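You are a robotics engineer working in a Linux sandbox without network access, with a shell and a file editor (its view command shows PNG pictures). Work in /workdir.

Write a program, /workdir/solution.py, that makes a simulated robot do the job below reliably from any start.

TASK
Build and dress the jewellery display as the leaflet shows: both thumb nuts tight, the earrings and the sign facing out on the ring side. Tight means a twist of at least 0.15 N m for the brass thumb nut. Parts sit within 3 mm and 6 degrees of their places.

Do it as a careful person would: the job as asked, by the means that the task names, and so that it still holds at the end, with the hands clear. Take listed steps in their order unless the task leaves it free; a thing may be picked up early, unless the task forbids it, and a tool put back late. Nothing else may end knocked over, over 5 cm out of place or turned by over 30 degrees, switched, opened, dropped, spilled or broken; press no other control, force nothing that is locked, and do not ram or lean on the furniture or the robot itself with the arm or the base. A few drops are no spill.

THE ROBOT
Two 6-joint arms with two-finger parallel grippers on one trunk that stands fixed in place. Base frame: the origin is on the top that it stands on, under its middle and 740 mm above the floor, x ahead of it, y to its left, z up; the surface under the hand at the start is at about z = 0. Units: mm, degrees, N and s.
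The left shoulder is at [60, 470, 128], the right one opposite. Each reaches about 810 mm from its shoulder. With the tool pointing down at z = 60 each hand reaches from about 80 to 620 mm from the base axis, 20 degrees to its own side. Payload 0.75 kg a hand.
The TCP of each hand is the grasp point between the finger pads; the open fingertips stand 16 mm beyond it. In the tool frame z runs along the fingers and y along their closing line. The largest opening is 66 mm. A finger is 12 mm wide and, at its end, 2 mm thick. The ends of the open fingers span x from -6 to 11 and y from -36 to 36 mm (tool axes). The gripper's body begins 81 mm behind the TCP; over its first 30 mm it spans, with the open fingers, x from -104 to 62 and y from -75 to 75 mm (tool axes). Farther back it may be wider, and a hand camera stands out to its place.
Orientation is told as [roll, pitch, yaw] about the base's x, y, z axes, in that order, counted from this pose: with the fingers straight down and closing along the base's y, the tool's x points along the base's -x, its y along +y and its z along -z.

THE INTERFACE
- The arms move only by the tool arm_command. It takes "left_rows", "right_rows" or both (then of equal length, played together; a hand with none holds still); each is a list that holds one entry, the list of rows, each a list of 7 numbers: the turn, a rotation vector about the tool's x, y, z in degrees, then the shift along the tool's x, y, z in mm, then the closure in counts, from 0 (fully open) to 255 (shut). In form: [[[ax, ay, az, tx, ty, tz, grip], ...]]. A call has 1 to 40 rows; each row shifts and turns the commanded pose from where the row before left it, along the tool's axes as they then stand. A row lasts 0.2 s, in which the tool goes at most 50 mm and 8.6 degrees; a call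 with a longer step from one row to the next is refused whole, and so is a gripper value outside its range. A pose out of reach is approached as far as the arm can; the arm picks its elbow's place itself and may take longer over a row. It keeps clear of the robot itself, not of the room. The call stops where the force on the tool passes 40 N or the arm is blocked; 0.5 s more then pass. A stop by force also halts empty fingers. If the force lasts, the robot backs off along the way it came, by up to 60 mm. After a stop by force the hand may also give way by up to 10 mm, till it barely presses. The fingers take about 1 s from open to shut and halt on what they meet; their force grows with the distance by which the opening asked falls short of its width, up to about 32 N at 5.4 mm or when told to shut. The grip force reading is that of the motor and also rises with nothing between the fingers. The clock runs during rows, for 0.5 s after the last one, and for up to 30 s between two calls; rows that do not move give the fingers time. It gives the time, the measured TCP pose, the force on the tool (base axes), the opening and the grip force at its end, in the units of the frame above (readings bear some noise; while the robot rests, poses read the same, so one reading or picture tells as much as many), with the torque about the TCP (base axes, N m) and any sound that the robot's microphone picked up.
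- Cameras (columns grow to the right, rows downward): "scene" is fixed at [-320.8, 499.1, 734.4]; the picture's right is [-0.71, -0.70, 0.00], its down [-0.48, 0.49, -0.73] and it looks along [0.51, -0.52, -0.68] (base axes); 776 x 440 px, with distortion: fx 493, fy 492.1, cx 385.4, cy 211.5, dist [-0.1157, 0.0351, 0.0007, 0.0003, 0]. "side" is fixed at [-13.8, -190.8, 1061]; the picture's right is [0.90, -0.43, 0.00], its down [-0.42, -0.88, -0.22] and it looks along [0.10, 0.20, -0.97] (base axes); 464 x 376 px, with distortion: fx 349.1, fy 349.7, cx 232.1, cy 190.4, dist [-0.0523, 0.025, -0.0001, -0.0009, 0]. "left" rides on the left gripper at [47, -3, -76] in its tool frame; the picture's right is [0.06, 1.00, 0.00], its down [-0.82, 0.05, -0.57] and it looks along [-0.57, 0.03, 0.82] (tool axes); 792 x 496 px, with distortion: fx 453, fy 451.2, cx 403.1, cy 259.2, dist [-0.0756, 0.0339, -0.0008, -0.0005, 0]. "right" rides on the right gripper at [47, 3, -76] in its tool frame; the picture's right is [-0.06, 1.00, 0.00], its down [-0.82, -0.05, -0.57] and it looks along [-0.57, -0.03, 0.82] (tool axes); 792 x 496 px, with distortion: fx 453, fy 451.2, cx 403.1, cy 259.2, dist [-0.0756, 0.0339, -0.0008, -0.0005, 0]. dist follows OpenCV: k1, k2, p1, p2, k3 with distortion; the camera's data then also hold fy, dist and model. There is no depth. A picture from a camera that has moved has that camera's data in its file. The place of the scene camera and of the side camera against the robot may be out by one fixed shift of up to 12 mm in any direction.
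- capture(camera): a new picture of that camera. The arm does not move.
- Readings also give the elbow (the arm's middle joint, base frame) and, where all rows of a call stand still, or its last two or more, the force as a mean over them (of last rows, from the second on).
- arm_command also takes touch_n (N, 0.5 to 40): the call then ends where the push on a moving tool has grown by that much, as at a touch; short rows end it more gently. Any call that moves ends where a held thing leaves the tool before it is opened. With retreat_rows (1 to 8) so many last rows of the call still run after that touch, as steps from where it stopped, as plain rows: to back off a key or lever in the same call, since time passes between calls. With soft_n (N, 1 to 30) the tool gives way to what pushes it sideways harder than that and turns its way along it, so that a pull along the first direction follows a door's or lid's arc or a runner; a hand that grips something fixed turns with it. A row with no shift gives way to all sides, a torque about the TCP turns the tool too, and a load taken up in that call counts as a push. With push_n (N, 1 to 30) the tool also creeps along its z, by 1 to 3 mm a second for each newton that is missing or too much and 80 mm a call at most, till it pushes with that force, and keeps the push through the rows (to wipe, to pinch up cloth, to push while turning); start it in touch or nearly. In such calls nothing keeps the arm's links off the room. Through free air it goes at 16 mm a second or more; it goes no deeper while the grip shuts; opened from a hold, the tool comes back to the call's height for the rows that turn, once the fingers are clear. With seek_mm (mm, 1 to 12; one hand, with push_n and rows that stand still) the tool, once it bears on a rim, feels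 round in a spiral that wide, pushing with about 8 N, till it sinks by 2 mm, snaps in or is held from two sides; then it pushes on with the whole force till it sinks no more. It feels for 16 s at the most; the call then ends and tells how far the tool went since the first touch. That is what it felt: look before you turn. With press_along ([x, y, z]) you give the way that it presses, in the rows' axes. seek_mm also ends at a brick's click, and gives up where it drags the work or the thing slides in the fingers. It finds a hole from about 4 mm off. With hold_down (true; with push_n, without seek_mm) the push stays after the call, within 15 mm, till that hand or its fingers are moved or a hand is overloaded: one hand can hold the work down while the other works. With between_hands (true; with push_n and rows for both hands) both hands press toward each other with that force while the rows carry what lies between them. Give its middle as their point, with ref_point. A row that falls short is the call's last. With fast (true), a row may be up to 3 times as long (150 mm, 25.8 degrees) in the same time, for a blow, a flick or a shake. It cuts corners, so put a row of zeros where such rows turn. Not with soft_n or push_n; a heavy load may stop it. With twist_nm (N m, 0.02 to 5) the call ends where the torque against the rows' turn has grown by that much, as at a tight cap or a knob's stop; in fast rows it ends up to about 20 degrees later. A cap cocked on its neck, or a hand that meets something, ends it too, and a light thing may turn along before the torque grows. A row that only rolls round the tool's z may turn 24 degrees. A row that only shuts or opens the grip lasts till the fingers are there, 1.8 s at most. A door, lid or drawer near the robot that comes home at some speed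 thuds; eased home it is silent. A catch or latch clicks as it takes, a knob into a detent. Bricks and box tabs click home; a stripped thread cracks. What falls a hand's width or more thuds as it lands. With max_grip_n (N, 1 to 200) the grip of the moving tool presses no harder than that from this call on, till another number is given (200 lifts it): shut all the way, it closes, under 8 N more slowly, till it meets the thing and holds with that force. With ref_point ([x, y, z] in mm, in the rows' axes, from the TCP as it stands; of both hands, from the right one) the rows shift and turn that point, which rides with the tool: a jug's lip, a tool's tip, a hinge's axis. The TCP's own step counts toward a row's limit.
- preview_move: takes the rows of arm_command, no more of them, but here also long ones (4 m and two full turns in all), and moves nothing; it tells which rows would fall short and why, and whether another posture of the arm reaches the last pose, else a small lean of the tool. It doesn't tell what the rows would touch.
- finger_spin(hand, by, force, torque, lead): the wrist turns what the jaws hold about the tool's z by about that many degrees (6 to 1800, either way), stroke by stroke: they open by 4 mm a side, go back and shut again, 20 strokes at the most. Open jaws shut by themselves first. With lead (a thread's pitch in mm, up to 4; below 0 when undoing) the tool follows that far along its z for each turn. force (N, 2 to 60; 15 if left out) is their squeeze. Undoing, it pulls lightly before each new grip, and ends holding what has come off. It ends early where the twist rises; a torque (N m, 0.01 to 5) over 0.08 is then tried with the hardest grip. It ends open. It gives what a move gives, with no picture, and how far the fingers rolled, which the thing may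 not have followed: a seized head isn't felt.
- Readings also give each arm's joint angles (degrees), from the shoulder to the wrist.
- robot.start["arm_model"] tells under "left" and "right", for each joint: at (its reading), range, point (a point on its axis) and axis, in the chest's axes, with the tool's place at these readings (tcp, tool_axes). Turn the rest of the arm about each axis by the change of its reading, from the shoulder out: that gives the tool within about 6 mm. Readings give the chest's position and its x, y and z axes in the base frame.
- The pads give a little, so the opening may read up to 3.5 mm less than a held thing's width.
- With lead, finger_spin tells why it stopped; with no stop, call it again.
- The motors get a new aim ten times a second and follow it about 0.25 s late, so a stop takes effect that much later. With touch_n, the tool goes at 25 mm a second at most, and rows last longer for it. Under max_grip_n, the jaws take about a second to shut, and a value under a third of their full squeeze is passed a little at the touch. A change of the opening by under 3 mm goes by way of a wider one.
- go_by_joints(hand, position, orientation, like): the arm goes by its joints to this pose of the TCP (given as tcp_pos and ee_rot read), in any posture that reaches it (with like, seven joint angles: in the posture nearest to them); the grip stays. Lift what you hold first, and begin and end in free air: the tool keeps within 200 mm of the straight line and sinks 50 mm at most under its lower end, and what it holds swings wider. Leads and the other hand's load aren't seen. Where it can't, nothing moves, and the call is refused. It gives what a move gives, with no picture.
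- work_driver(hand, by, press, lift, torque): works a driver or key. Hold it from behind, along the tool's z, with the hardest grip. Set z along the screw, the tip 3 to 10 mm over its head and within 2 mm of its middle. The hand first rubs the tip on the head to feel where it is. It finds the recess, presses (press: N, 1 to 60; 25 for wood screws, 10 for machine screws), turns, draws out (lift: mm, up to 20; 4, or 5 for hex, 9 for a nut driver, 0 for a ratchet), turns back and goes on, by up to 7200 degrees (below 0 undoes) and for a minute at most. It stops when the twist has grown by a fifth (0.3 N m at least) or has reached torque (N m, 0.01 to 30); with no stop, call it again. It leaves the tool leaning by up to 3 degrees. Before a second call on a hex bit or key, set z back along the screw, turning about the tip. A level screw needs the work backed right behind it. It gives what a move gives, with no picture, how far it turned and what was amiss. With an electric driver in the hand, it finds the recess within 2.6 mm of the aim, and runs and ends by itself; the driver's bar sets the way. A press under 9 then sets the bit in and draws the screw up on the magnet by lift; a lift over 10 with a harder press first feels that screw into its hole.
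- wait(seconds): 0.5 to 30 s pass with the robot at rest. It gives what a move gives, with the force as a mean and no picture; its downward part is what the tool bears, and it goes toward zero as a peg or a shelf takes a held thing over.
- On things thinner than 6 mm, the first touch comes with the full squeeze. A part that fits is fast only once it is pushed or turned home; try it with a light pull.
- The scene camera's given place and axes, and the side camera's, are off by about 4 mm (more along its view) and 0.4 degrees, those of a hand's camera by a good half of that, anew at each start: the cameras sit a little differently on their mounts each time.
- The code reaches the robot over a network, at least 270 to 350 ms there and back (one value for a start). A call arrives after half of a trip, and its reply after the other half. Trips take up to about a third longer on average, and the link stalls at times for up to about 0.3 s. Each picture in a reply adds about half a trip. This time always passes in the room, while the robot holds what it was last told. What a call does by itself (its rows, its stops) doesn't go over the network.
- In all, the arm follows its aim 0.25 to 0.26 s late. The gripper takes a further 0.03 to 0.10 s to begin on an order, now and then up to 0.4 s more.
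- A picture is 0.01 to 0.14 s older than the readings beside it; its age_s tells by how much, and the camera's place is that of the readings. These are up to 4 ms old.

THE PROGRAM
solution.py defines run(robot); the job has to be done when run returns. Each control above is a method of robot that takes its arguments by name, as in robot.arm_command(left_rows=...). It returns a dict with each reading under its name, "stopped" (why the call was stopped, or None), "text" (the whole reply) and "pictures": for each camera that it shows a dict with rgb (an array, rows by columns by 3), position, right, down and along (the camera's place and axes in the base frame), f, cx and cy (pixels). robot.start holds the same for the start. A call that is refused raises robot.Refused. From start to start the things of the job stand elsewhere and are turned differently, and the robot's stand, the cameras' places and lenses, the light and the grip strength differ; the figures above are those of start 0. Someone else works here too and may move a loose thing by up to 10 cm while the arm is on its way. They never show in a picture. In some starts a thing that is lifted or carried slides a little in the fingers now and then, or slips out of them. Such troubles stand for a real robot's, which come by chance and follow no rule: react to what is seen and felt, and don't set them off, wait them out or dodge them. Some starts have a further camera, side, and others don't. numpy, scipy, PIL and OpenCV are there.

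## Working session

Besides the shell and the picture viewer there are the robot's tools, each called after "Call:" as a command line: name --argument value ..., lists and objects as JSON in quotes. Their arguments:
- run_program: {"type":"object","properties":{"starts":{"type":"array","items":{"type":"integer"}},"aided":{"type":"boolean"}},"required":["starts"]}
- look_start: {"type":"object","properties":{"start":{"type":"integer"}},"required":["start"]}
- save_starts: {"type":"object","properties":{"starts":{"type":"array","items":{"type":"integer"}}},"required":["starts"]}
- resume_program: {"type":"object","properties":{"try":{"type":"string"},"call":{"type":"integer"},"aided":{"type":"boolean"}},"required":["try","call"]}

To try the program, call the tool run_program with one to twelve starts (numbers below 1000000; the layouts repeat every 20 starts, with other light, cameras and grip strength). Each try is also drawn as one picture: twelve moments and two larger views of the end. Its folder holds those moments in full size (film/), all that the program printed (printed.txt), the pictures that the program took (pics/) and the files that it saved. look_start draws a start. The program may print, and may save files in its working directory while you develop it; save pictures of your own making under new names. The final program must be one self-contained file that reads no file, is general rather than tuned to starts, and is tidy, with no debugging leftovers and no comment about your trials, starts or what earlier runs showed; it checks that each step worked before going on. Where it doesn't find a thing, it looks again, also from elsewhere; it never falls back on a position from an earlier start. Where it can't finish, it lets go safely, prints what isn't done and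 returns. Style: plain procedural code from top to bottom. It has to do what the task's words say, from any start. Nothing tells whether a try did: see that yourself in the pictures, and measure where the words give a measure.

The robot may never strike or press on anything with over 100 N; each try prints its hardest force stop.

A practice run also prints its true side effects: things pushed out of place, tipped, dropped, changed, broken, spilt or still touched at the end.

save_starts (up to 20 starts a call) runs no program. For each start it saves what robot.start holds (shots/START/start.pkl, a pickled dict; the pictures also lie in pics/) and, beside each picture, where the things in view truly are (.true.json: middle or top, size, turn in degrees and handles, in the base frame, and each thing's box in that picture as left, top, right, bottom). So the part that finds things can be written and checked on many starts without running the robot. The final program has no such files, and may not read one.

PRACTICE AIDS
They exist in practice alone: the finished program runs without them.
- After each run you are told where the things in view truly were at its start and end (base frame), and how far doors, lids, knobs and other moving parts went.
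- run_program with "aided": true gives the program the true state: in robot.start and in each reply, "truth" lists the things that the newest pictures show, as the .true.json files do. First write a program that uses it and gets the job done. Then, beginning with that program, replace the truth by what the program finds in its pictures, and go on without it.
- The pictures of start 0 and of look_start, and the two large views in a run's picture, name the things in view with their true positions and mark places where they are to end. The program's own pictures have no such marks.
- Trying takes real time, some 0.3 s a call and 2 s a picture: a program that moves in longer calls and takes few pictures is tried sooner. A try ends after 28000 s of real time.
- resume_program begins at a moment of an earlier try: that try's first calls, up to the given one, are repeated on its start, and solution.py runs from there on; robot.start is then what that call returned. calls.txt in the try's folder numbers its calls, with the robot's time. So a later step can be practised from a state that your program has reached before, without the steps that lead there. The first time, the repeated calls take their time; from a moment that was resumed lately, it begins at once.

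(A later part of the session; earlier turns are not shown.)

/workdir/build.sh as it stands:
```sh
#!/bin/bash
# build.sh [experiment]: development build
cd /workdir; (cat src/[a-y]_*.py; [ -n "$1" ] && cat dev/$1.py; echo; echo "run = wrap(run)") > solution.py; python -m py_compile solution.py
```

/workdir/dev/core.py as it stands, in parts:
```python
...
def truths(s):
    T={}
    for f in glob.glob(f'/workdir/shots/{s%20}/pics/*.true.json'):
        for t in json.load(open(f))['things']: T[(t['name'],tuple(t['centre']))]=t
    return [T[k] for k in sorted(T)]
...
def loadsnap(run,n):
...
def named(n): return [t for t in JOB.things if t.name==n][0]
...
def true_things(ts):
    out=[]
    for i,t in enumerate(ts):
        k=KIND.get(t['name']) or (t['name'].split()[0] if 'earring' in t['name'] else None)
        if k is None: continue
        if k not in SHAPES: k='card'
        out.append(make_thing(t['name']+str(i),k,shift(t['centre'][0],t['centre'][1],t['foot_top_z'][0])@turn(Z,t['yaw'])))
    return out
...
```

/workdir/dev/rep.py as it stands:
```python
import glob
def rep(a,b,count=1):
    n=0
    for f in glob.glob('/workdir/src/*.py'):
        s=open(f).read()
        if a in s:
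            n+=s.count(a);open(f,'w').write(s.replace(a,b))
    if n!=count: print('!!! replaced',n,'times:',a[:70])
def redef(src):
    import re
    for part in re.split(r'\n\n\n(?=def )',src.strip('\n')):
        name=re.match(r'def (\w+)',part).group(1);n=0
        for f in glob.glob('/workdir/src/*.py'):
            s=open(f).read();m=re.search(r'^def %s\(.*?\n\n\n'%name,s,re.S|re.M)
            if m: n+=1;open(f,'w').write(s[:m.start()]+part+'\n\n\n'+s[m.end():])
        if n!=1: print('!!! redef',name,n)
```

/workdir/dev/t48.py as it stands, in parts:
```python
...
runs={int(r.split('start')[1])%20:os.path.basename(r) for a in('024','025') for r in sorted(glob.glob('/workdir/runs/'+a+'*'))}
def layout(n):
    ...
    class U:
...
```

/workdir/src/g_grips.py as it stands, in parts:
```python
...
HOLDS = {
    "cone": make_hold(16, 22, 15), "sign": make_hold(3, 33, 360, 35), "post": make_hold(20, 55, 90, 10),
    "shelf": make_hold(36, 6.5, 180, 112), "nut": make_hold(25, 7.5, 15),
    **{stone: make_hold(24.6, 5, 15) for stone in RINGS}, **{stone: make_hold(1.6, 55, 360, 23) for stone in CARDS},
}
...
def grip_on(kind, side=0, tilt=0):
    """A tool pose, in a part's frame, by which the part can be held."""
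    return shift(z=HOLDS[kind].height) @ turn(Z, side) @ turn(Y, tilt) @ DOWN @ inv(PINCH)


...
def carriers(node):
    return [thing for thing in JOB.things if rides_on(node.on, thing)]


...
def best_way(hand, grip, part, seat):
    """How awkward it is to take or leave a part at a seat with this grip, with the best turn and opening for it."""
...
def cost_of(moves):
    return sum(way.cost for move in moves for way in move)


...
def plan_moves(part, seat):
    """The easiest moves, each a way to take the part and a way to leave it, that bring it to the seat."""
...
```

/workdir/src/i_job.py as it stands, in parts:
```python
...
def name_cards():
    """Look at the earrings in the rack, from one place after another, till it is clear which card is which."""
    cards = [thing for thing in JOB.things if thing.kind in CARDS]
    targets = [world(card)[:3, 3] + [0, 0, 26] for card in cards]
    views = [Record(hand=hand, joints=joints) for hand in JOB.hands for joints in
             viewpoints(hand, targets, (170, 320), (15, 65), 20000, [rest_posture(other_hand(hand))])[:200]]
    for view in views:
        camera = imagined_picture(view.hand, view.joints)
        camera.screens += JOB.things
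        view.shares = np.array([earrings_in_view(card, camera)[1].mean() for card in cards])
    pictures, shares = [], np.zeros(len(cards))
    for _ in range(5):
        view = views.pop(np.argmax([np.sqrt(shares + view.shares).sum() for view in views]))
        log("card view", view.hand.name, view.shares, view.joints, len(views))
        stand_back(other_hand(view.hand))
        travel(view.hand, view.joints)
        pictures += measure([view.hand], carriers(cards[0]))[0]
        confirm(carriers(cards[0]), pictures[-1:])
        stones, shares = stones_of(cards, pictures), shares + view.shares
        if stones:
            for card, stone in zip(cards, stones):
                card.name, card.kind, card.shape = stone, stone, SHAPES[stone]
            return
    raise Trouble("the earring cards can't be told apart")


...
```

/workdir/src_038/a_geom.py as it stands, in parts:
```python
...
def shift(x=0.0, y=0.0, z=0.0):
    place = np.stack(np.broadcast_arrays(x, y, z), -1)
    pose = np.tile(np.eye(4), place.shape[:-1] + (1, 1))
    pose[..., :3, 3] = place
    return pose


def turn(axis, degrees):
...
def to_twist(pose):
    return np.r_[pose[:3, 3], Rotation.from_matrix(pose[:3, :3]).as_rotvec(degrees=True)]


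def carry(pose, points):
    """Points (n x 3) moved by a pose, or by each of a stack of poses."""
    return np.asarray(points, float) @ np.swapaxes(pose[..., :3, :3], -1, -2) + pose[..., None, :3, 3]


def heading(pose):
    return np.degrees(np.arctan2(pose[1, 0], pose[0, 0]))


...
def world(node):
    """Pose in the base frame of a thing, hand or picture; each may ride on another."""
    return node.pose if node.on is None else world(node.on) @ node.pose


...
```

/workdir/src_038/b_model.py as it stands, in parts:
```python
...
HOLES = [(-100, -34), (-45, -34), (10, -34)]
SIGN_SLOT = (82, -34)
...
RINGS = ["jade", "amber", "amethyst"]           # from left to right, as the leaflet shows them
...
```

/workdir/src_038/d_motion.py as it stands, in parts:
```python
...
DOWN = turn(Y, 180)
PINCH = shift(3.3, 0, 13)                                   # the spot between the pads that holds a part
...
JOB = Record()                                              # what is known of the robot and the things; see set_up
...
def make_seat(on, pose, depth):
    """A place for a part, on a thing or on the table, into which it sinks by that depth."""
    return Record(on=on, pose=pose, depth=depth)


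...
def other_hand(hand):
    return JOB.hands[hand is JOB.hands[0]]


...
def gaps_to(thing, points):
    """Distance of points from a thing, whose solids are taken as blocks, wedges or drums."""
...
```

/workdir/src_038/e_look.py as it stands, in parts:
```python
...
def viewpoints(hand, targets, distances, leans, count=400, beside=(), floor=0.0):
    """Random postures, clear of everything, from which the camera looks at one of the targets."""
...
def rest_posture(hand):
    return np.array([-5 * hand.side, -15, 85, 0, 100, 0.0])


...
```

```bash
cd /workdir/dev && python - <<'E'
from rep import *
rep('''             viewpoints(hand, targets, (170, 320), (15, 65), 20000, [rest_posture(other_hand(hand))])[:200]]''','''             viewpoints(hand, targets, (170, 320), (15, 65), 20000, [rest_posture(other_hand(hand))], 75)[:200]]''')
E
cat > t52.py <<'E'
from t48 import *
def case(n):
    layout(n);base=JOB.base
    for c,at in zip([t for t in JOB.things if t.kind=='cone'],HOLES): c.on,c.pose=make_seat(base,shift(*at,19),7),np.eye(4)
    JOB.things=[t for t in JOB.things if t.kind not in RINGS]
    s=named('sign');seat=make_seat(base,shift(*SIGN_SLOT,16),10)
    rack=carriers(s)[0]
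    if n not in(42,51): rack.pose=shift(y=np.random.default_rng(n).uniform(-440,-385)-world(s)[1,3])@rack.pose
    JOB.things=[t for t in JOB.things if t.kind not in('nut','post','shelf') or gaps_to(rack,carry(t.pose,t.shape.points)).min()>20]
    out='%d sign %s slot %s: now %.0f'%(n,to_twist(world(s))[[0,1,5]].round(),to_twist(world(seat))[[0,1,5]].round(),cost_of(plan_moves(s,seat)))
    h=JOB.hands[1]
    for off,up in ((0,0),(0,4),(12,0),(24,0),(24,4)):
        c=[(best_way(h,g,s,s.on).cost+best_way(h,g,s,seat).cost,t) for t in range(-54,-12,3) for g in [shift(off,0,up)@grip_on('sign',0,t)]]
        out+=' | %d,%d: %.0f@%d'%(off,up,*min(c))
    return out
if __name__=='__main__':
    for s in Pool(2).imap(case,[42,51]+list(range(0,40,3))): print(s,flush=True)
E
python t52.py
```

```text
42 sign [ 431. -411.  -87.] slot [379. 138.  89.]: now inf | 0,0: 51@-33 | 0,4: 42@-33 | 12,0: inf@-54 | 24,0: inf@-54 | 24,4: inf@-54
51 sign [ 370. -418. -112.] slot [477.  86.  82.]: now inf | 0,0: inf@-54 | 0,4: inf@-54 | 12,0: inf@-54 | 24,0: inf@-54 | 24,4: inf@-54
0 sign [ 274. -405.  -76.] slot [370.  72.  89.]: now 21 | 0,0: 21@-21 | 0,4: 21@-21 | 12,0: 22@-21 | 24,0: 24@-24 | 24,4: 23@-24
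3 sign [ 474. -435.  -96.] slot [428.  57.  90.]: now 24 | 0,0: 24@-24 | 0,4: 23@-24 | 12,0: 27@-27 | 24,0: 31@-30 | 24,4: 28@-30
6 sign [ 242. -410. -116.] slot [428.  32.  83.]: now 21 | 0,0: 22@-18 | 0,4: 22@-18 | 12,0: 23@-21 | 24,0: 25@-24 | 24,4: 24@-24
9 sign [ 445. -392.  -56.] slot [373. 109.  87.]: now 30 | 0,0: 29@-27 | 0,4: 27@-30 | 12,0: 35@-30 | 24,0: 51@-33 | 24,4: 41@-33
12 sign [ 454. -426.  -88.] slot [355.  47.  95.]: now 18 | 0,0: 19@-15 | 0,4: 19@-15 | 12,0: 19@-15 | 24,0: 20@-18 | 24,4: 20@-18
15 sign [ 488. -402.  -68.] slot [390. 122.  78.]: now 31 | 0,0: 31@-30 | 0,4: 28@-30 | 12,0: 47@-33 | 24,0: inf@-54 | 24,4: 57@-36
18 sign [ 373. -418. -115.] slot [418.  99.  90.]: now 41 | 0,0: 41@-30 | 0,4: 34@-33 | 12,0: 62@-33 | 24,0: inf@-54 | 24,4: inf@-54
21 sign [ 380. -397. -115.] slot [460.  66.  95.]: now 50 | 0,0: 62@-33 | 0,4: 56@-36 | 12,0: inf@-54 | 24,0: inf@-54 | 24,4: inf@-54
24 sign [ 398. -422. -112.] slot [365.  91.  79.]: now 23 | 0,0: 21@-21 | 0,4: 21@-21 | 12,0: 23@-24 | 24,0: 26@-27 | 24,4: 25@-27
27 sign [ 237. -402. -102.] slot [389.  64.  90.]: now 22 | 0,0: 22@-21 | 0,4: 22@-21 | 12,0: 24@-24 | 24,0: 27@-27 | 24,4: 25@-27
30 sign [ 399. -427.  -57.] slot [395. 130.  93.]: now inf | 0,0: inf@-54 | 0,4: 60@-36 | 12,0: inf@-54 | 24,0: inf@-54 | 24,4: inf@-54
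33 sign [ 248. -416.  -97.] slot [408.  71.  86.]: now 24 | 0,0: 24@-24 | 0,4: 23@-24 | 12,0: 27@-27 | 24,0: 32@-30 | 24,4: 28@-30
36 sign [ 395. -430.  -87.] slot [373. 109.  84.]: now 25 | 0,0: 26@-27 | 0,4: 24@-27 | 12,0: 30@-27 | 24,0: 36@-30 | 24,4: 33@-33
39 sign [ 440. -412.  -69.] slot [362.  54.  93.]: now 19 | 0,0: 19@-15 | 0,4: 19@-15 | 12,0: 20@-15 | 24,0: 21@-18 | 24,4: 20@-21
```

```bash
cd /workdir/dev && sed -i 's/((0,0),(0,4),(12,0),(24,0),(24,4))/((0,0),(-12,0),(-24,0),(-24,4))/; s/list(range(0,40,3))/[9,15,18,21,30]+list(range(45,75,3))/' t52.py && python t52.py
```

```text
42 sign [ 431. -411.  -87.] slot [379. 138.  89.]: now inf | 0,0: 51@-33 | -12,0: 35@-30 | -24,0: 32@-30 | -24,4: 30@-30
51 sign [ 370. -418. -112.] slot [477.  86.  82.]: now inf | 0,0: inf@-54 | -12,0: inf@-54 | -24,0: 42@-33 | -24,4: 34@-33
9 sign [ 445. -392.  -56.] slot [373. 109.  87.]: now 30 | 0,0: 29@-27 | -12,0: 25@-27 | -24,0: 26@-24 | -24,4: 25@-24
15 sign [ 488. -402.  -68.] slot [390. 122.  78.]: now 31 | 0,0: 31@-30 | -12,0: 26@-27 | -24,0: 27@-24 | -24,4: 26@-24
18 sign [ 373. -418. -115.] slot [418.  99.  90.]: now 41 | 0,0: 41@-30 | -12,0: 31@-30 | -24,0: 30@-27 | -24,4: 28@-27
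21 sign [ 380. -397. -115.] slot [460.  66.  95.]: now 50 | 0,0: 62@-33 | -12,0: 43@-30 | -24,0: 33@-30 | -24,4: 32@-30
30 sign [ 399. -427.  -57.] slot [395. 130.  93.]: now inf | 0,0: inf@-54 | -12,0: 48@-33 | -24,0: 35@-30 | -24,4: 33@-33
45 sign [ 246. -408.  -90.] slot [337.  34.  87.]: now 19 | 0,0: 19@-15 | -12,0: 19@-15 | -24,0: 21@-15 | -24,4: 20@-15
48 sign [ 427. -419.  -87.] slot [440.  56.  86.]: now 25 | 0,0: 25@-24 | -12,0: 23@-24 | -24,0: 25@-21 | -24,4: 23@-21
51 sign [ 370. -418. -112.] slot [477.  86.  82.]: now inf | 0,0: inf@-54 | -12,0: inf@-54 | -24,0: 42@-33 | -24,4: 34@-33
54 sign [ 424. -428. -114.] slot [344. 105.  98.]: now 24 | 0,0: 24@-24 | -12,0: 22@-21 | -24,0: 24@-18 | -24,4: 23@-18
57 sign [ 440. -402.  -80.] slot [415.  77.  84.]: now 25 | 0,0: 25@-24 | -12,0: 23@-24 | -24,0: 24@-18 | -24,4: 23@-21
60 sign [ 294. -422.  -75.] slot [338.  29.  88.]: now 18 | 0,0: 19@-15 | -12,0: 19@-15 | -24,0: 21@-15 | -24,4: 20@-15
63 sign [ 265. -409.  -99.] slot [361.  73. 104.]: now 21 | 0,0: 22@-21 | -12,0: 21@-18 | -24,0: 22@-15 | -24,4: 21@-15
66 sign [ 384. -389.  -75.] slot [364.  51.  89.]: now 19 | 0,0: 19@-15 | -12,0: 19@-15 | -24,0: 21@-15 | -24,4: 20@-15
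69 sign [ 449. -408. -104.] slot [433.  31.  91.]: now 21 | 0,0: 21@-21 | -12,0: 20@-18 | -24,0: 21@-15 | -24,4: 21@-15
72 sign [ 269. -394.  -82.] slot [425.  47. 102.]: now 25 | 0,0: 25@-24 | -12,0: 24@-24 | -24,0: 25@-18 | -24,4: 24@-21
```

```bash
cd /workdir/dev && python - <<'E'
from rep import *
redef('''
def grip_on(kind, side=0, tilt=0):
    """A tool pose, in a part's frame, by which the part can be held. A slanting tool takes the sign by its near end."""
    along = np.interp(tilt, [-30, -18, 18, 30], [-22, 0, 0, 22]) if kind == "sign" else 0
    return turn(Z, side) @ shift(along, 0, HOLDS[kind].height) @ turn(Y, tilt) @ DOWN @ inv(PINCH)
''')
E
cat > t53.py <<'E'
from t48 import *
def gap(t,o):
    P=carry(t.pose,t.shape.points[t.shape.points[:,2]<30]);return gaps_to(o,P).min()
for n in range(20):
    loadsnap(runs[n],1)
    T=[t for t in JOB.things if t.on is None]
    G=sorted((gap(t,o),t.kind,o.kind) for t in T for o in T if t is not o and t.kind not in('pole','arm foot','leaflet') and (t.shape.radius,t.name)<(o.shape.radius,o.name))
    print(n,'leaf',JOB.leaflet.pose[:2,3].round(),'rel',(JOB.leaflet.pose-JOB.base.pose)[:2,3].round(),' '.join('%s-%s %.0f'%(a[:4],b[:4],g) for g,a,b in G[:5]))
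E
python t53.py
```

```text
0 leaf [435. -23.] rel [137. -29.] rack-arm  -4 shel-base 19 nut-pole 23 post-base 23 post-leaf 26
1 leaf [549.   8.] rel [143. -12.] post-base 18 jade-leaf 23 jade-base 35 nut-leaf 36 nut-base 45
2 leaf [443.  60.] rel [158.  47.] post-rack 26 nut-post 27 rack-base 31 amet-leaf 32 cone-leaf 40
3 leaf [534.  -2.] rel [195.  37.] post-rack 32 nut-cone 36 cone-base 39 cone-leaf 40 amet-leaf 41
4 leaf [546. -34.] rel [157.  25.] cone-base 24 post-rack 25 nut-base 27 amet-nut 30 rack-shel 30
5 leaf [483.  35.] rel [104.   5.] post-leaf 24 base-leaf 26 amet-cone 27 cone-shel 29 shel-base 36
6 leaf [536.  61.] rel [122.  49.] rack-shel 20 ambe-post 28 cone-base 30 amet-cone 31 jade-shel 34
7 leaf [485. -15.] rel [ 95. -39.] base-leaf 21 post-leaf 25 nut-base 28 nut-rack 34 jade-cone 36
8 leaf [501.  10.] rel [142.  21.] nut-leaf 25 shel-base 26 jade-shel 31 cone-post 31 cone-base 34
9 leaf [549. -46.] rel [130.  -8.] nut-base 19 nut-leaf 24 ambe-cone 38 post-rack 41 nut-base 48
10 leaf [546. -16.] rel [104.  33.] base-leaf 29 ambe-post 30 post-base 30 jade-cone 36 cone-base 40
11 leaf [535.  -6.] rel [126.  -6.] post-base 23 cone-shel 23 ambe-cone 29 amet-leaf 29 cone-shel 32
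12 leaf [547. -40.] rel [159. -17.] cone-base 24 nut-cone 26 post-base 29 ambe-cone 41 ambe-cone 43
13 leaf [539. -46.] rel [149.  19.] post-rack 18 rack-base 29 cone-base 30 cone-cone 32 shel-pole 34
14 leaf [444.  11.] rel [150. -43.] shel-base 22 cone-pole 24 cone-shel 25 post-leaf 40 cone-base 42
15 leaf [541. -38.] rel [140. -14.] post-base 18 amet-base 22 shel-base 25 amet-leaf 34 cone-cone 35
16 leaf [494.   3.] rel [151.  10.] shel-base 22 post-leaf 25 cone-post 27 nut-shel 35 amet-shel 36
17 leaf [538. -24.] rel [101.  10.] base-leaf 27 post-base 29 ambe-post 40 ambe-nut 41 post-shel 50
18 leaf [550. -28.] rel [124. -33.] amet-post 26 post-base 29 nut-base 34 nut-shel 37 nut-post 44
19 leaf [498.  13.] rel [143. -10.] nut-base 29 nut-leaf 31 ambe-cone 37 rack-shel 42 post-rack 47
```

```bash
cd /workdir/dev && cat > t54.py <<'E'
# offline: plan the whole build on fully random layouts
import t48
from t48 import *
POOL={}
for n in range(20):
    for t in true_things(truths(n)):
        k='small' if t.kind in('cone',*RINGS) else t.kind+('L' if t.pose[1,3]>0 else 'R') if t.kind=='post' else t.kind
        POOL.setdefault(k,[]).append(t.pose)
def layout(n):
    loadsnap(runs[n%20],1);rnd=np.random.default_rng(n);U=rnd.uniform
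    for h in JOB.hands: h.stand=rnd.normal(0,[6,4,2]);h.offsets=rnd.normal(0,[1,.5,.5,3.5,3.5,3.5])
    free=[t for t in JOB.things if t.on is None and t.kind in('base','rack',*HOLDS)]
    placed=[t for t in JOB.things if t.on is None and t not in free]
    free.sort(key=lambda t:-t.shape.radius-100*(t.kind=='rack')-200*(t.kind=='base'))
    for t in free:
        old=t.pose;d=heading(old)-heading(world(named('sign')))
        for k in range(3000):
            if t.kind=='base': t.pose=shift(min(440,max(285,JOB.leaflet.pose[0,3]-U(95,175))),U(-60,60))@turn(Z,(90 if n%5==0 else -90)+rnd.normal(0,8))
            elif t.kind=='rack': t.pose=shift(U(200,450),U(-405,-255))@turn(Z,d+U(-115,-55))
            else:
                P=POOL['small' if t.kind in('cone',*RINGS) else t.kind+('L' if old[1,3]>0 else 'R') if t.kind=='post' else t.kind];p=P[rnd.integers(len(P))]
                t.pose=shift(*(p[:2,3]+rnd.normal(0,25+k/10,2)))@turn(Z,heading(p)+rnd.normal(0,10))
            P=carry(t.pose,t.shape.points[t.shape.points[:,2]<30])
            if min(min(gaps_to(o,P).min(),gaps_to(t,carry(o.pose,o.shape.points)).min()) for o in placed)>19 and 80<t.pose[0,3]<JOB.leaflet.pose[0,3]+35 and abs(t.pose[1,3])<460: break
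        placed.append(t)
t48.layout=layout
if __name__=='__main__':
    for s in Pool(int(sys.argv[2])).imap(one,eval(sys.argv[1])): print(s,flush=True)
E
nohup nice -n 19 python t54.py 'range(300)' 1 > mc2.txt 2>&1 &
cd /workdir && ./build.sh
```

```text
(no output)
```

Call:
run_program --starts '[2014,2008,1011,2051,2071,2037,2020]' --aided true

```text
start 2014: the program ran to its end; ended at 1581 s after 752 calls; force stops 0; side effects: none; picture: runs/039_start2014/film.png
truly, at the start (base frame, mm): display base middle [294.0, 54.0, 13.0], turned -91.0 degrees; square post middle [349.0, 258.0, 60.0], turned -57.0 degrees; square post middle [393.0, -206.0, 60.0], turned -96.0 degrees; slotted shelf middle [190.0, -15.0, 8.0], turned -91.0 degrees; ring cone middle [85.0, -41.0, 27.0], turned -5.0 degrees; jade ring middle [273.0, 343.0, 5.0], turned -57.0 degrees; ring cone middle [178.0, 154.0, 27.0], turned 92.0 degrees; amber ring middle [428.0, 284.0, 5.0], turned 124.0 degrees; ring cone middle [203.0, 378.0, 27.0], turned -69.0 degrees; amethyst ring middle [103.0, 284.0, 5.0], turned -37.0 degrees; turquoise earring card middle [191.0, -365.0, 41.0], turned -61.0 degrees; carnelian earring card middle [212.0, -257.0, 41.0], turned -61.0 degrees; lapis earring card middle [151.0, -290.0, 41.0], turned -61.0 degrees; small sign middle [252.0, -332.0, 31.0], turned -61.0 degrees; brass thumb nut middle [202.0, 285.0, 8.0], turned -65.0 degrees; brass thumb nut middle [494.0, -272.0, 8.0], turned 35.0 degrees
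truly, at the end (base frame, mm): display base middle [290.0, 49.0, 13.0], turned -93.0 degrees; square post middle [332.0, 158.0, 70.0], turned 85.0 degrees; square post middle [319.0, -65.0, 70.0], turned -96.0 degrees; slotted shelf middle [326.0, 46.0, 113.0], turned -93.0 degrees; ring cone middle [256.0, 40.0, 46.0], turned -65.0 degrees; jade ring middle [263.0, 150.0, 36.0], turned -149.0 degrees; ring cone middle [262.0, 150.0, 46.0], turned 72.0 degrees; amber ring middle [260.0, 95.0, 36.0], turned -32.0 degrees; ring cone middle [259.0, 95.0, 46.0], turned -173.0 degrees; amethyst ring middle [256.0, 40.0, 36.0], turned -86.0 degrees; turquoise earring card middle [326.0, 103.0, 144.0], turned -93.0 degrees; carnelian earring card middle [323.0, 47.0, 144.0], turned -93.0 degrees; lapis earring card middle [319.0, -9.0, 144.0], turned -93.0 degrees; small sign middle [251.0, -31.0, 39.0], turned -93.0 degrees; brass thumb nut middle [332.0, 158.0, 129.0], turned -116.0 degrees; brass thumb nut middle [319.0, -65.0, 129.0], turned -6.0 degrees
The display is built and dressed.

start 2008: the program ran to its end; ended at 1704 s after 815 calls; force stops 0; side effects: none; picture: runs/039_start2008/film.png
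truly, at the start (base frame, mm): display base middle [354.0, -11.0, 13.0], turned -86.0 degrees; square post middle [448.0, 220.0, 60.0], turned -100.0 degrees; square post middle [436.0, -194.0, 60.0], turned -59.0 degrees; slotted shelf middle [239.0, -24.0, 8.0], turned 90.0 degrees; ring cone middle [151.0, 192.0, 27.0], turned 39.0 degrees; jade ring middle [178.0, -10.0, 5.0], turned 9.0 degrees; ring cone middle [313.0, 238.0, 27.0], turned -35.0 degrees; amber ring middle [513.0, 310.0, 5.0], turned -65.0 degrees; ring cone middle [427.0, 168.0, 27.0], turned 28.0 degrees; amethyst ring middle [221.0, 279.0, 5.0], turned 168.0 degrees; turquoise earring card middle [271.0, -329.0, 41.0], turned -61.0 degrees; carnelian earring card middle [291.0, -221.0, 41.0], turned -61.0 degrees; lapis earring card middle [230.0, -255.0, 41.0], turned -61.0 degrees; small sign middle [332.0, -295.0, 31.0], turned -61.0 degrees; brass thumb nut middle [134.0, 57.0, 8.0], turned 88.0 degrees; brass thumb nut middle [459.0, 51.0, 8.0], turned -139.0 degrees
truly, at the end (base frame, mm): display base middle [351.0, -17.0, 13.0], turned -88.0 degrees; square post middle [383.0, 97.0, 70.0], turned -180.0 degrees; square post middle [392.0, -127.0, 70.0], turned -90.0 degrees; slotted shelf middle [388.0, -15.0, 113.0], turned 92.0 degrees; ring cone middle [316.0, 27.0, 46.0], turned -98.0 degrees; jade ring middle [314.0, 82.0, 36.0], turned -92.0 degrees; ring cone middle [314.0, 82.0, 46.0], turned 74.0 degrees; amber ring middle [317.0, 27.0, 36.0], turned 106.0 degrees; ring cone middle [318.0, -28.0, 46.0], turned -107.0 degrees; amethyst ring middle [318.0, -29.0, 36.0], turned 5.0 degrees; turquoise earring card middle [382.0, 41.0, 144.0], turned -88.0 degrees;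 carnelian earring card middle [384.0, -15.0, 144.0], turned -88.0 degrees; lapis earring card middle [386.0, -71.0, 144.0], turned -88.0 degrees; small sign middle [321.0, -99.0, 39.0], turned -88.0 degrees; brass thumb nut middle [383.0, 97.0, 129.0], turned -4.0 degrees; brass thumb nut middle [392.0, -127.0, 129.0], turned -17.0 degrees
The display is built and dressed.

start 1011: the program ran to its end; ended at 1792 s after 816 calls; force stops 0; side effects: none; picture: runs/039_start1011/film.png
truly, at the start (base frame, mm): display base middle [406.0, -1.0, 13.0], turned 107.0 degrees; square post middle [427.0, 181.0, 60.0], turned -73.0 degrees; square post middle [429.0, -197.0, 60.0], turned -129.0 degrees; slotted shelf middle [222.0, -44.0, 8.0], turned 103.0 degrees; ring cone middle [332.0, 376.0, 27.0], turned 29.0 degrees; jade ring middle [307.0, 455.0, 5.0], turned -138.0 degrees; ring cone middle [209.0, 124.0, 27.0], turned -140.0 degrees; amber ring middle [262.0, 132.0, 5.0], turned 12.0 degrees; ring cone middle [141.0, 107.0, 27.0], turned -73.0 degrees; amethyst ring middle [480.0, 201.0, 5.0], turned -146.0 degrees; turquoise earring card middle [194.0, -346.0, 41.0], turned -86.0 degrees; carnelian earring card middle [258.0, -256.0, 41.0], turned -86.0 degrees; lapis earring card middle [188.0, -261.0, 41.0], turned -86.0 degrees; small sign middle [263.0, -341.0, 31.0], turned -86.0 degrees; brass thumb nut middle [376.0, 297.0, 8.0], turned 101.0 degrees; brass thumb nut middle [360.0, -269.0, 8.0], turned -60.0 degrees
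truly, at the end (base frame, mm): display base middle [403.0, 1.0, 13.0], turned 106.0 degrees; square post middle [338.0, 99.0, 70.0], turned -76.0 degrees; square post middle [400.0, -117.0, 70.0], turned -165.0 degrees; slotted shelf middle [368.0, -9.0, 113.0], turned -74.0 degrees; ring cone middle [449.0, -33.0, 46.0], turned -107.0 degrees; jade ring middle [464.0, -85.0, 36.0], turned -29.0 degrees; ring cone middle [434.0, 19.0, 46.0], turned -76.0 degrees; amber ring middle [450.0, -33.0, 36.0], turned -92.0 degrees; ring cone middle [464.0, -86.0, 46.0], turned -74.0 degrees; amethyst ring middle [434.0, 19.0, 36.0], turned -59.0 degrees; turquoise earring card middle [386.0, -61.0, 144.0], turned 106.0 degrees; carnelian earring card middle [372.0, -8.0, 144.0], turned 106.0 degrees; lapis earring card middle [356.0, 46.0, 144.0], turned 106.0 degrees; small sign middle [414.0, 90.0, 39.0], turned 106.0 degrees; brass thumb nut middle [338.0, 99.0, 129.0], turned -79.0 degrees; brass thumb nut middle [400.0, -117.0, 129.0], turned 178.0 degrees
The display is built and dressed.

start 2051: the program ran to its end; ended at 1863 s after 881 calls; force stops 0; side effects: none; picture: runs/039_start2051/film.png
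truly, at the start (base frame, mm): display base middle [406.0, -1.0, 13.0], turned 107.0 degrees; square post middle [427.0, 181.0, 60.0], turned -73.0 degrees; square post middle [429.0, -197.0, 60.0], turned -129.0 degrees; slotted shelf middle [222.0, -44.0, 8.0], turned 103.0 degrees; ring cone middle [332.0, 376.0, 27.0], turned 29.0 degrees; jade ring middle [307.0, 455.0, 5.0], turned -138.0 degrees; ring cone middle [209.0, 124.0, 27.0], turned -140.0 degrees; amber ring middle [262.0, 132.0, 5.0], turned 12.0 degrees; ring cone middle [141.0, 107.0, 27.0], turned -73.0 degrees; amethyst ring middle [480.0, 201.0, 5.0], turned -146.0 degrees; turquoise earring card middle [194.0, -346.0, 41.0], turned -86.0 degrees; carnelian earring card middle [258.0, -256.0, 41.0], turned -86.0 degrees; lapis earring card middle [188.0, -261.0, 41.0], turned -86.0 degrees; small sign middle [263.0, -341.0, 31.0], turned -86.0 degrees; brass thumb nut middle [376.0, 297.0, 8.0], turned 101.0 degrees; brass thumb nut middle [360.0, -269.0, 8.0], turned -60.0 degrees
truly, at the end (base frame, mm): display base middle [403.0, 3.0, 13.0], turned 105.0 degrees; square post middle [339.0, 102.0, 70.0], turned -77.0 degrees; square post middle [397.0, -115.0, 70.0], turned -167.0 degrees; slotted shelf middle [367.0, -6.0, 113.0], turned -75.0 degrees; ring cone middle [447.0, -31.0, 46.0], turned -108.0 degrees; jade ring middle [462.0, -84.0, 36.0], turned -134.0 degrees; ring cone middle [433.0, 21.0, 46.0], turned -77.0 degrees; amber ring middle [448.0, -31.0, 36.0], turned 73.0 degrees; ring cone middle [462.0, -85.0, 46.0], turned -72.0 degrees; amethyst ring middle [434.0, 21.0, 36.0], turned -60.0 degrees; turquoise earring card middle [385.0, -59.0, 144.0], turned 105.0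 degrees; carnelian earring card middle [371.0, -6.0, 144.0], turned 105.0 degrees; lapis earring card middle [356.0, 49.0, 144.0], turned 105.0 degrees; small sign middle [414.0, 91.0, 39.0], turned 105.0 degrees; brass thumb nut middle [339.0, 102.0, 129.0], turned -75.0 degrees; brass thumb nut middle [397.0, -115.0, 129.0], turned 179.0 degrees
The display is built and dressed.

start 2071: the program ran to its end; ended at 1816 s after 851 calls; force stops 0; side effects: none; picture: runs/039_start2071/film.png
truly, at the start (base frame, mm): display base middle [406.0, -1.0, 13.0], turned 107.0 degrees; square post middle [427.0, 181.0, 60.0], turned -73.0 degrees; square post middle [429.0, -197.0, 60.0], turned -129.0 degrees; slotted shelf middle [222.0, -44.0, 8.0], turned 103.0 degrees; ring cone middle [332.0, 376.0, 27.0], turned 29.0 degrees; jade ring middle [307.0, 455.0, 5.0], turned -138.0 degrees; ring cone middle [209.0, 124.0, 27.0], turned -140.0 degrees; amber ring middle [262.0, 133.0, 5.0], turned 12.0 degrees; ring cone middle [141.0, 107.0, 27.0], turned -73.0 degrees; amethyst ring middle [480.0, 201.0, 5.0], turned -146.0 degrees; turquoise earring card middle [194.0, -346.0, 41.0], turned -86.0 degrees; carnelian earring card middle [258.0, -256.0, 41.0], turned -86.0 degrees; lapis earring card middle [189.0, -261.0, 41.0], turned -86.0 degrees; small sign middle [263.0, -341.0, 31.0], turned -86.0 degrees; brass thumb nut middle [376.0, 297.0, 8.0], turned 101.0 degrees; brass thumb nut middle [360.0, -269.0, 8.0], turned -60.0 degrees
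truly, at the end (base frame, mm): display base middle [401.0, 0.0, 13.0], turned 105.0 degrees; square post middle [337.0, 99.0, 70.0], turned -77.0 degrees; square post middle [396.0, -117.0, 70.0], turned -166.0 degrees; slotted shelf middle [366.0, -9.0, 113.0], turned -75.0 degrees; ring cone middle [446.0, -35.0, 46.0], turned -108.0 degrees; jade ring middle [462.0, -87.0, 36.0], turned -134.0 degrees; ring cone middle [432.0, 19.0, 46.0], turned -70.0 degrees; amber ring middle [447.0, -35.0, 36.0], turned -94.0 degrees; ring cone middle [461.0, -87.0, 46.0], turned -84.0 degrees; amethyst ring middle [432.0, 18.0, 36.0], turned -89.0 degrees; turquoise earring card middle [384.0, -62.0, 144.0], turned 105.0 degrees; carnelian earring card middle [370.0, -8.0, 144.0], turned 105.0 degrees; lapis earring card middle [355.0, 46.0, 144.0], turned 105.0 degrees; small sign middle [413.0, 89.0, 39.0], turned 105.0 degrees; brass thumb nut middle [337.0, 99.0, 129.0], turned 34.0 degrees; brass thumb nut middle [396.0, -117.0, 129.0], turned 171.0 degrees
The display is built and dressed.

start 2037: the program ran to its end; ended at 2365 s after 1085 calls; force stops 0; side effects: none; picture: runs/039_start2037/film.png
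truly, at the start (base frame, mm): display base middle [439.0, -34.0, 13.0], turned -83.0 degrees; square post middle [461.0, 147.0, 60.0], turned -118.0 degrees; square post middle [368.0, -243.0, 60.0], turned -60.0 degrees; slotted shelf middle [216.0, -121.0, 8.0], turned -36.0 degrees; ring cone middle [399.0, 324.0, 27.0], turned -174.0 degrees; jade ring middle [316.0, 228.0, 5.0], turned 118.0 degrees; ring cone middle [288.0, 130.0, 27.0], turned 40.0 degrees; amber ring middle [420.0, 197.0, 5.0], turned -176.0 degrees; ring cone middle [152.0, 264.0, 27.0], turned 31.0 degrees; amethyst ring middle [226.0, 79.0, 5.0], turned 156.0 degrees; turquoise earring card middle [245.0, -425.0, 41.0], turned -55.0 degrees; carnelian earring card middle [255.0, -316.0, 41.0], turned -55.0 degrees; lapis earring card middle [197.0, -355.0, 41.0], turned -55.0 degrees; small sign middle [302.0, -386.0, 31.0], turned -55.0 degrees; brass thumb nut middle [468.0, 242.0, 8.0], turned 89.0 degrees; brass thumb nut middle [434.0, -286.0, 8.0], turned 164.0 degrees
truly, at the end (base frame, mm): display base middle [435.0, -38.0, 13.0], turned -86.0 degrees; square post middle [463.0, 76.0, 70.0], turned -177.0 degrees; square post middle [480.0, -147.0, 70.0], turned -178.0 degrees; slotted shelf middle [472.0, -35.0, 113.0], turned -86.0 degrees; ring cone middle [394.0, 59.0, 46.0], turned 39.0 degrees; jade ring middle [395.0, 58.0, 36.0], turned -42.0 degrees; ring cone middle [398.0, 4.0, 46.0], turned 115.0 degrees; amber ring middle [399.0, 4.0, 36.0], turned -165.0 degrees; ring cone middle [403.0, -50.0, 46.0], turned 103.0 degrees; amethyst ring middle [403.0, -50.0, 36.0], turned 141.0 degrees; turquoise earring card middle [465.0, 21.0, 144.0], turned -86.0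 degrees; carnelian earring card middle [468.0, -35.0, 144.0], turned -86.0 degrees; lapis earring card middle [472.0, -91.0, 144.0], turned -86.0 degrees; small sign middle [408.0, -123.0, 39.0], turned -86.0 degrees; brass thumb nut middle [463.0, 76.0, 129.0], turned -46.0 degrees; brass thumb nut middle [480.0, -147.0, 129.0], turned -66.0 degrees
Trying again: the cone isn't in its place
The display is built and dressed.

start 2020: the program ran to its end; ended at 2083 s after 979 calls; force stops 0; side effects: none; picture: runs/039_start2020/film.png
truly, at the start (base frame, mm): display base middle [301.0, 7.0, 13.0], turned -87.0 degrees; square post middle [340.0, 192.0, 60.0], turned -112.0 degrees; square post middle [401.0, -83.0, 60.0], turned -86.0 degrees; slotted shelf middle [195.0, 10.0, 8.0], turned -90.0 degrees; ring cone middle [67.0, 201.0, 27.0], turned 112.0 degrees; jade ring middle [331.0, 302.0, 5.0], turned 113.0 degrees; ring cone middle [452.0, 305.0, 27.0], turned -19.0 degrees; amber ring middle [110.0, 149.0, 5.0], turned -56.0 degrees; ring cone middle [277.0, 214.0, 27.0], turned -17.0 degrees; amethyst ring middle [126.0, 332.0, 5.0], turned 100.0 degrees; turquoise earring card middle [172.0, -377.0, 41.0], turned -89.0 degrees; carnelian earring card middle [241.0, -291.0, 41.0], turned -89.0 degrees; lapis earring card middle [171.0, -292.0, 41.0], turned -89.0 degrees; small sign middle [242.0, -376.0, 31.0], turned -89.0 degrees; brass thumb nut middle [95.0, -6.0, 8.0], turned 79.0 degrees; brass thumb nut middle [17.0, -293.0, 8.0], turned -147.0 degrees
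truly, at the end (base frame, mm): display base middle [297.0, 2.0, 13.0], turned -90.0 degrees; square post middle [333.0, 114.0, 70.0], turned -92.0 degrees; square post middle [333.0, -110.0, 70.0], turned -92.0 degrees; slotted shelf middle [334.0, 3.0, 113.0], turned -90.0 degrees; ring cone middle [264.0, 47.0, 46.0], turned 114.0 degrees; jade ring middle [264.0, 102.0, 36.0], turned 67.0 degrees; ring cone middle [264.0, 102.0, 46.0], turned -79.0 degrees; amber ring middle [265.0, 47.0, 36.0], turned -57.0 degrees; ring cone middle [264.0, -8.0, 46.0], turned 44.0 degrees; amethyst ring middle [265.0, -9.0, 36.0], turned 27.0 degrees; turquoise earring card middle [330.0, 59.0, 144.0], turned -90.0 degrees; carnelian earring card middle [330.0, 3.0, 144.0], turned -90.0 degrees; lapis earring card middle [331.0, -53.0, 144.0], turned -90.0 degrees; small sign middle [264.0, -79.0, 39.0], turned -90.0 degrees; brass thumb nut middle [333.0, -110.0, 129.0], turned -2.0 degrees; brass thumb nut middle [333.0, 114.0, 129.0], turned 1.0 degrees
Trying again: the nut has slipped out of the fingers
The display is built and dressed.
```

```bash
cd /workdir; for r in runs/039*; do echo == $r; grep -E "stones|card view|PLAN sign|TROUBLE|MOVED| fetch " $r/log.txt | sed -E 's/ +/ /g' | cut -c1-130; done; wc -l dev/mc2.txt; grep -v ': $' dev/mc2.txt | grep -v ': slant [0-9]*$' | cut -c1-200
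```

```text
== runs/039_start1011
 694.9 c290 p107 PLAN sign right 17.30 29.11 30.00 
 776.7 c327 p118 fetch nut 7 8.55 8.55
 776.7 c327 p118 fetch nut 8 8.46 8.46
1471.8 c669 p192 card view right [0.73 0.84 0.76] [115.11 -3.99 111.35 -20.4 113.36 40.87] 399
1485.5 c672 p193 stones [8.48 0. 0. 0. 5.03 0. 0. 0. 5.99] 11.02
1776.5 c812 p234 stones [7.58 0. 0. 0. 8.93 0. 0. 0. 1.24] 8.82
== runs/039_start2008
 625.1 c273 p105 PLAN sign right 8.56 7.98 0.00 
 680.1 c304 p115 fetch nut 7 37.31 10.63
 741.7 c330 p123 fetch nut 8 8.41 8.41
1413.7 c673 p195 card view right [0.57 0.81 0.66] [ 0.27 -43.07 157.9 56.63 67.72 -7.76] 399
1424.0 c675 p196 stones [0. 0. 0. 0. 5.53 0. 0. 0. 4.93] 4.93
1689.8 c811 p235 stones [11.53 0. 0. 0. 10.94 0. 0. 0. 5.7 ] 16.64
== runs/039_start2014
 561.6 c252 p99 PLAN sign right 8.91 8.14 0.00 
 620.0 c284 p110 fetch nut 7 9.02 9.02
 620.0 c284 p110 fetch nut 8 8.93 8.91
1026.7 c482 p170 MOVED brass thumb nut [324. -58. 136.] 16.00 3
1252.7 c603 p180 card view right [0.6 0.8 0.67] [132.94 -3.89 132. -32.82 106. -3.42] 399
1264.1 c605 p181 stones [6.82 0. 0. 0. 5.62 0. 0. 0. 6.6 ] 12.22
1564.7 c748 p224 stones [9.47 0. 0. 0. 7.9 0. 0. 0. 3.3 ] 11.19
== runs/039_start2020
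 600.0 c261 p103 PLAN sign right 9.94 8.01 6.00 
 700.0 c312 p119 fetch nut 7 13.32 13.32
 700.0 c312 p119 fetch nut 8 9.51 9.51
 973.9 c446 p165 TROUBLE the nut has slipped out of the fingers 
1503.8 c708 p211 card view right [0.61 0.79 0.68] [101.95 -8.29 112.71 -15.63 102.49 81.89] 399
1513.3 c710 p212 stones [7.14 0. 0. 0. 8.89 0. 0. 0. 5.47] 12.61
2066.8 c975 p281 stones [7.49 0. 0. 0. 7.1 0. 0. 0. 4.45] 11.55
== runs/039_start2037
 618.5 c239 p76 MOVED ring cone [334. -73. 9.] -53.00 102
 630.6 c246 p80 TROUBLE the cone isn't in its place 
1077.2 c451 p152 PLAN sign right 8.79 8.18 0.00 
1136.3 c482 p162 fetch nut 7 8.53 8.53
1136.3 c482 p162 fetch nut 8 8.58 8.58
1900.6 c863 p238 card view right [0.49 0.72 0.57] [126.09 -8.44 136.45 -34.45 111.12 11.65] 366
1910.6 c865 p239 stones [3.95 0. 0. 0. 4.59 0. 0. 0. 2.11] 6.06
2300.4 c1060 p295 stones [5.24 0. 0. 0. 9.74 0. 0. 0. 5.65] 10.89
2351.9 c1081 p300 stones [13.86 0. 0. 0. 14.52 0. 0. 0. 8.1 ] 21.96
== runs/039_start2051
 731.0 c318 p111 PLAN sign right 17.39 28.46 30.00 
 759.0 c328 p114 MOVED turquoise earring card [ 187. -346. 41.] -87.00 7
 803.2 c353 p122 fetch nut 7 8.55 8.55
 803.2 c353 p122 fetch nut 8 8.48 8.48
1414.5 c658 p191 MOVED square post [ 399. -116. 69.] -167.00 0
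1414.5 c658 p191 MOVED amber ring [449. -32. 36.] 73.00 0
1505.9 c712 p194 card view right [0.75 0.83 0.73] [132.27 -9.39 136.37 -37.2 104.3 8.18] 399
1520.8 c715 p195 stones [7.64 0. 0. 0. 6.71 0. 0. 0. 6.23] 12.94
1848.4 c877 p240 stones [13.55 0. 0. 0. 13.79 0. 0. 0. 4.77] 18.33
== runs/039_start2071
 712.5 c310 p114 PLAN sign right 17.43 19.09 30.00 
 787.2 c345 p125 fetch nut 7 8.47 8.47
 787.2 c345 p125 fetch nut 8 8.55 8.55
1489.6 c699 p203 card view right [0.66 0.8 0.68] [116.76 -6.02 126.68 -34.43 103.49 2.53] 399
1504.6 c702 p204 stones [7.93 0. 0. 0. 8.26 0. 0. 0. 5.44] 13.36
1801.3 c847 p247 stones [12.46 0. 0. 0. 12.84 0. 0. 0. 3.45] 15.92
128 dev/mc2.txt
30 base [410.  46.  93.] rack [ 399. -403.  -57.]: !!! no hand can bring the sign to its place
32 base [440. -32. -80.] rack [ 463. -439.  -87.]: turq r68R
73 base [434.  53. -88.] rack [ 281. -420.  -74.]: slant 8, turq r128R
75 base [414.  20.  83.] rack [ 478. -414.  -94.]: !!! no hand can bring the sign to its place
```

```bash
cd /workdir && dev/lg 039_start2037 | awk '$1<700' | grep -v "route\|credit" | cut -c1-170 | tail -75
```

```text
385 c159 p62 in hand [.46 -.17 -1.98 -.04 -.4 -.06] miss .81
389 c160 p62 entered [.19 1.02 6.22 .21 -.09 -.02] [-4.6 7.1 2.2]
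390 c161 p62 caught [.8 .68 5.47 .2 -.58 .17] [6.7 -9.9 8.4]
399 c163 p62 pressed [.73 .37 -.03 .11 -.37 .17] [3.8 -5.1 8.2]
400 c166 p64 measure [.09 -.72 .62] [-.81 .24 -.13] | cone .25/.71 base .91/.13 | cone .33/.50 base .90/.61
400 c166 p64 seen [3.42 .7 3.82 .64 -32.33 -.1] [-1.7 2.1 1.2]
404 c169 p66 measure [-.38 -.55 .49] [-.65 -.07 .14] | cone .31/.85 base .96/.14 | cone .38/.69 base .82/.62
404 c169 p66 in hand [9.92 -.05 -2.1 .69 -29.72 -.08] miss 1.89
409 c170 p66 settle 80.45 [.19 -3.39 7.05 .06 -3.29 -.56] [-.23 1.5 -1.5 -.01 1.5 .4]
411 c171 p66 settle 82.61 [.19 -3.28 6.97 .07 -2.7 -.21] [-.29 1.5 -1.5 -.04 1.5 .48]
414 c172 p66 settle 82.45 [.05 -3.23 6.88 .01 -2.65 -.06] [-.31 1.5 -1.5 -.04 1.5 .5]
416 c173 p66 settle 81.75 [-.11 -3.1 6.67 .02 -2.66 -.31] [-.28 1.5 -1.5 -.05 1.5 .57]
419 c174 p66 settle 82.80 [-.09 -3.45 7.37 .04 -2.9 -.43] [-.25 1.5 -1.5 -.06 1.5 .68]
421 c175 p66 settle 82.93 [-.06 -3.32 7.17 -.04 -2.72 -.01] [-.24 1.5 -1.5 -.05 1.5 .69]
424 c176 p66 settle 81.43 [-. -2.11 4.76 .03 -1.43 .08] [-.24 1.5 -1.5 -.05 1.5 .67]
426 c177 p66 settle 81.12 [-.01 -1.89 4.33 -.03 -1.21 .29] [-.23 1.5 -1.5 -.05 1.5 .59]
429 c178 p66 settle 83.12 [-.03 -3.27 7.04 .09 -2.59 -.03] [-.23 1.5 -1.5 -.07 1.5 .6]
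431 c179 p66 settle 81.70 [.04 -3.11 6.67 -.19 -2.68 -.21] [-.24 1.5 -1.5 -.02 1.5 .65]
431 c181 p68 measure [-.49 -.34 .76] [-.49 .28 .03] | cone .39/.92 base .55/.14 | cone .34/.68 base .78/.61
431 c181 p68 in hand [9.76 .07 .56 .94 -31.92 -.06] miss 79.38
435 c182 p68 settle 89.89 [-.03 -2.1 5.61 -.04 -1.69 .03] [-.22 1.5 -1.5 . 1.5 .63]
437 c183 p68 settle 89.02 [-.07 -1.54 4.54 .01 -1.18 -.2] [-.19 1.5 -1.5 -. 1.5 .7]
440 c184 p68 settle 90.04 [. -2.18 5.86 -.13 -1.83 .] [-.19 1.5 -1.5 .03 1.5 .7]
442 c185 p68 settle 89.42 [.1 -2.09 5.55 -.03 -1.78 .25] [-.22 1.5 -1.5 .04 1.5 .64]
445 c186 p68 settle 90.21 [-.08 -2.89 7.21 -.01 -2.72 -.27] [-.2 1.5 -1.5 .04 1.5 .71]
447 c187 p68 settle 89.69 [-.08 -3.24 7.88 -.15 -3.32 -.4] [-.18 1.5 -1.5 .08 1.5 .81]
450 c188 p68 settle 90.51 [.07 -1.97 5.4 .03 -1.42 -.02] [-.2 1.5 -1.5 .07 1.5 .81]
452 c189 p68 settle 90.41 [-.26 -2.72 7.16 -.07 -2.62 -.08] [-.13 1.5 -1.5 .09 1.5 .83]
455 c190 p68 settle 89.84 [.05 -3.18 7.59 -.24 -3.09 .04] [-.15 1.5 -1.5 .15 1.5 .82]
457 c191 p68 settle 90.11 [.29 -2.32 5.93 .24 -1.93 .1] [-.22 1.5 -1.5 .09 1.5 .8]
459 c192 p68 settle 90.55 [-.02 -1.75 5.09 -.03 -1.19 -.1] [-.21 1.5 -1.5 .09 1.5 .82]
462 c193 p68 settle 90.62 [-.03 -2.51 6.55 .02 -2.17 .14] [-.2 1.5 -1.5 .09 1.5 .79]
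462 c195 p70 measure [-.62 -.17 .74] [-.33 .09 .31] | cone .44/.90 base .59/.14 | cone .34/.71 base .79/.62
462 c195 p70 in hand [10.34 -.23 -.53 -.11 -30.72 -.11] miss 90.84
466 c196 p70 settle 88.04 [-.04 -2.05 5.38 .11 -1.46 -.15] [-.17 1.5 -1.5 .01 1.5 .9]
468 c197 p70 settle 88.59 [.07 -2.67 6.58 .05 -2.16 .22] [-.2 1.5 -1.5 -.01 1.5 .82]
471 c198 p70 settle 86.86 [.13 -1.9 4.94 -.09 -1.46 .38] [-.23 1.5 -1.5 .02 1.5 .73]
473 c199 p70 settle 87.01 [.04 -2.71 6.54 .04 -2.52 .08] [-.24 1.5 -1.5 .01 1.5 .71]
476 c200 p70 settle 88.23 [-.02 -3.15 7.5 -.05 -2.88 -.08] [-.23 1.5 -1.5 .02 1.5 .73]
478 c201 p70 settle 86.40 [.01 -2.13 5.44 .04 -1.9 .34] [-.24 1.5 -1.5 .01 1.5 .64]
481 c202 p70 settle 86.05 [.01 -1.51 4.28 -.08 -1.2 .4] [-.24 1.5 -1.5 .03 1.5 .54]
483 c203 p70 settle 86.59 [-. -1.95 5.15 .09 -1.66 -.13] [-.24 1.5 -1.5 .01 1.5 .57]
486 c204 p70 settle 87.35 [-.03 -2.06 5.46 -.11 -1.68 .07] [-.23 1.5 -1.5 .03 1.5 .55]
488 c205 p70 settle 87.33 [.05 -2.42 6.08 .13 -2.13 -.33] [-.24 1.5 -1.5 -. 1.5 .64]
491 c206 p70 settle 86.89 [-.12 -2.35 6.08 -.19 -2.21 .09] [-.21 1.5 -1.5 .05 1.5 .62]
493 c207 p70 settle 87.14 [-.02 -1.72 4.79 .01 -1.28 -.02] [-.21 1.5 -1.5 .04 1.5 .62]
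493 c209 p72 measure [-.43 -.3 .73] [-.39 .14 .07] | cone .29/.94 base .59/.13 | cone .35/.69 base .80/.61
493 c209 p72 in hand [9.57 -.04 -1.29 .77 -27.3 -.09] miss 87.08
497 c210 p72 settle 76.00 [.08 -3.47 7.84 .08 -3.29 .02] [-.26 1.5 -1.5 -.01 1.5 .6]
499 c211 p72 settle 76.33 [.03 -2.93 6.82 .18 -2.49 -.2] [-.27 1.5 -1.5 -.07 1.5 .67]
502 c212 p72 settle 75.89 [-.05 -3.13 7.2 -.03 -2.84 .22] [-.26 1.5 -1.5 -.07 1.5 .62]
504 c213 p72 settle 77.07 [-.07 -2.98 6.94 .03 -2.39 -.23] [-.24 1.5 -1.5 -.07 1.5 .68]
507 c214 p72 settle 75.91 [-.05 -.76 2.65 .03 .24 .06] [-.23 1.5 -1.5 -.08 1.44 .66]
509 c215 p72 settle 75.35 [-.11 -2.88 6.74 -.13 -2.66 -.22] [-.2 1.5 -1.5 -.05 1.5 .72]
512 c216 p72 settle 76.54 [.03 -2.58 6.18 .12 -1.99 .14] [-.21 1.5 -1.5 -.08 1.5 .68]
514 c217 p72 settle 74.73 [.01 -1.55 4.17 .01 -1.05 .15] [-.21 1.5 -1.5 -.08 1.5 .64]
517 c218 p72 settle 75.47 [-.04 -1.42 3.91 .06 -.7 -.05] [-.2 1.5 -1.5 -.1 1.5 .65]
519 c219 p72 settle 75.45 [-.03 -3.08 7.12 -.09 -2.9 .13] [-.19 1.5 -1.5 -.08 1.5 .62]
522 c220 p72 settle 75.92 [.02 -3.26 7.45 -.04 -3.03 -.22] [-.2 1.5 -1.5 -.07 1.5 .68]
524 c221 p72 settle 76.77 [.11 -2.82 6.62 -.01 -2.25 .16] [-.23 1.5 -1.5 -.07 1.5 .64]
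524 c223 p74 measure [-.85 -.06 1.33] [-.32 .27 .44] | cone .37/.91 base .57/.13 | cone .27/.71 base .78/.60
524 c223 p74 in hand [11.56 -.11 -1.63 .22 -29.25 -.09] miss 76.19
527 c224 p74 entered [-69.46 -30.39 9.05 .56 -2.52 -.43] [2.6 -6. 9.6]
534 c225 p74 caught [-66.13 -30.92 6.62 1.53 -2.29 .41] [-5.3 6.7 16.1]
610 c234 p74 pressed [-71.21 -35.07 -8.4 .22 -.76 -.05] [-.3 -3.4 11.8]
612 c237 p76 measure [.49 -.18 -.99] [-.04 -.2 -.17] | cone .49/.58 base .87/.08 | cone .17/.56 base .74/.57
612 c237 p76 seen [-75.81 -35.45 -6.7 1.1 33.49 -.11] [-7.5 14.3 -.4]
618 c239 p76 MOVED ring cone [334. -73. 9.] -53.00 102
620 c242 p78 measure [.07 -.6 .76] [-.4 -.22 -.3] | cone .04/.66 base .97/.40 | cone .06/.67 base .81/.64
620 c242 p78 watcher 80 157.85
624 c243 p78 watcher 80 173.42
630 c246 p80 measure [.61 -.21 .77] [-.39 .33 -.11] | cone .04/.52 base .86/.63 | cone .05/.52 base .94/.63
630 c246 p80 TROUBLE the cone isn't in its place 
630 c246 p80 SNAP 31 trouble
646 c252 p80 survey 17 [800 23 1]
```

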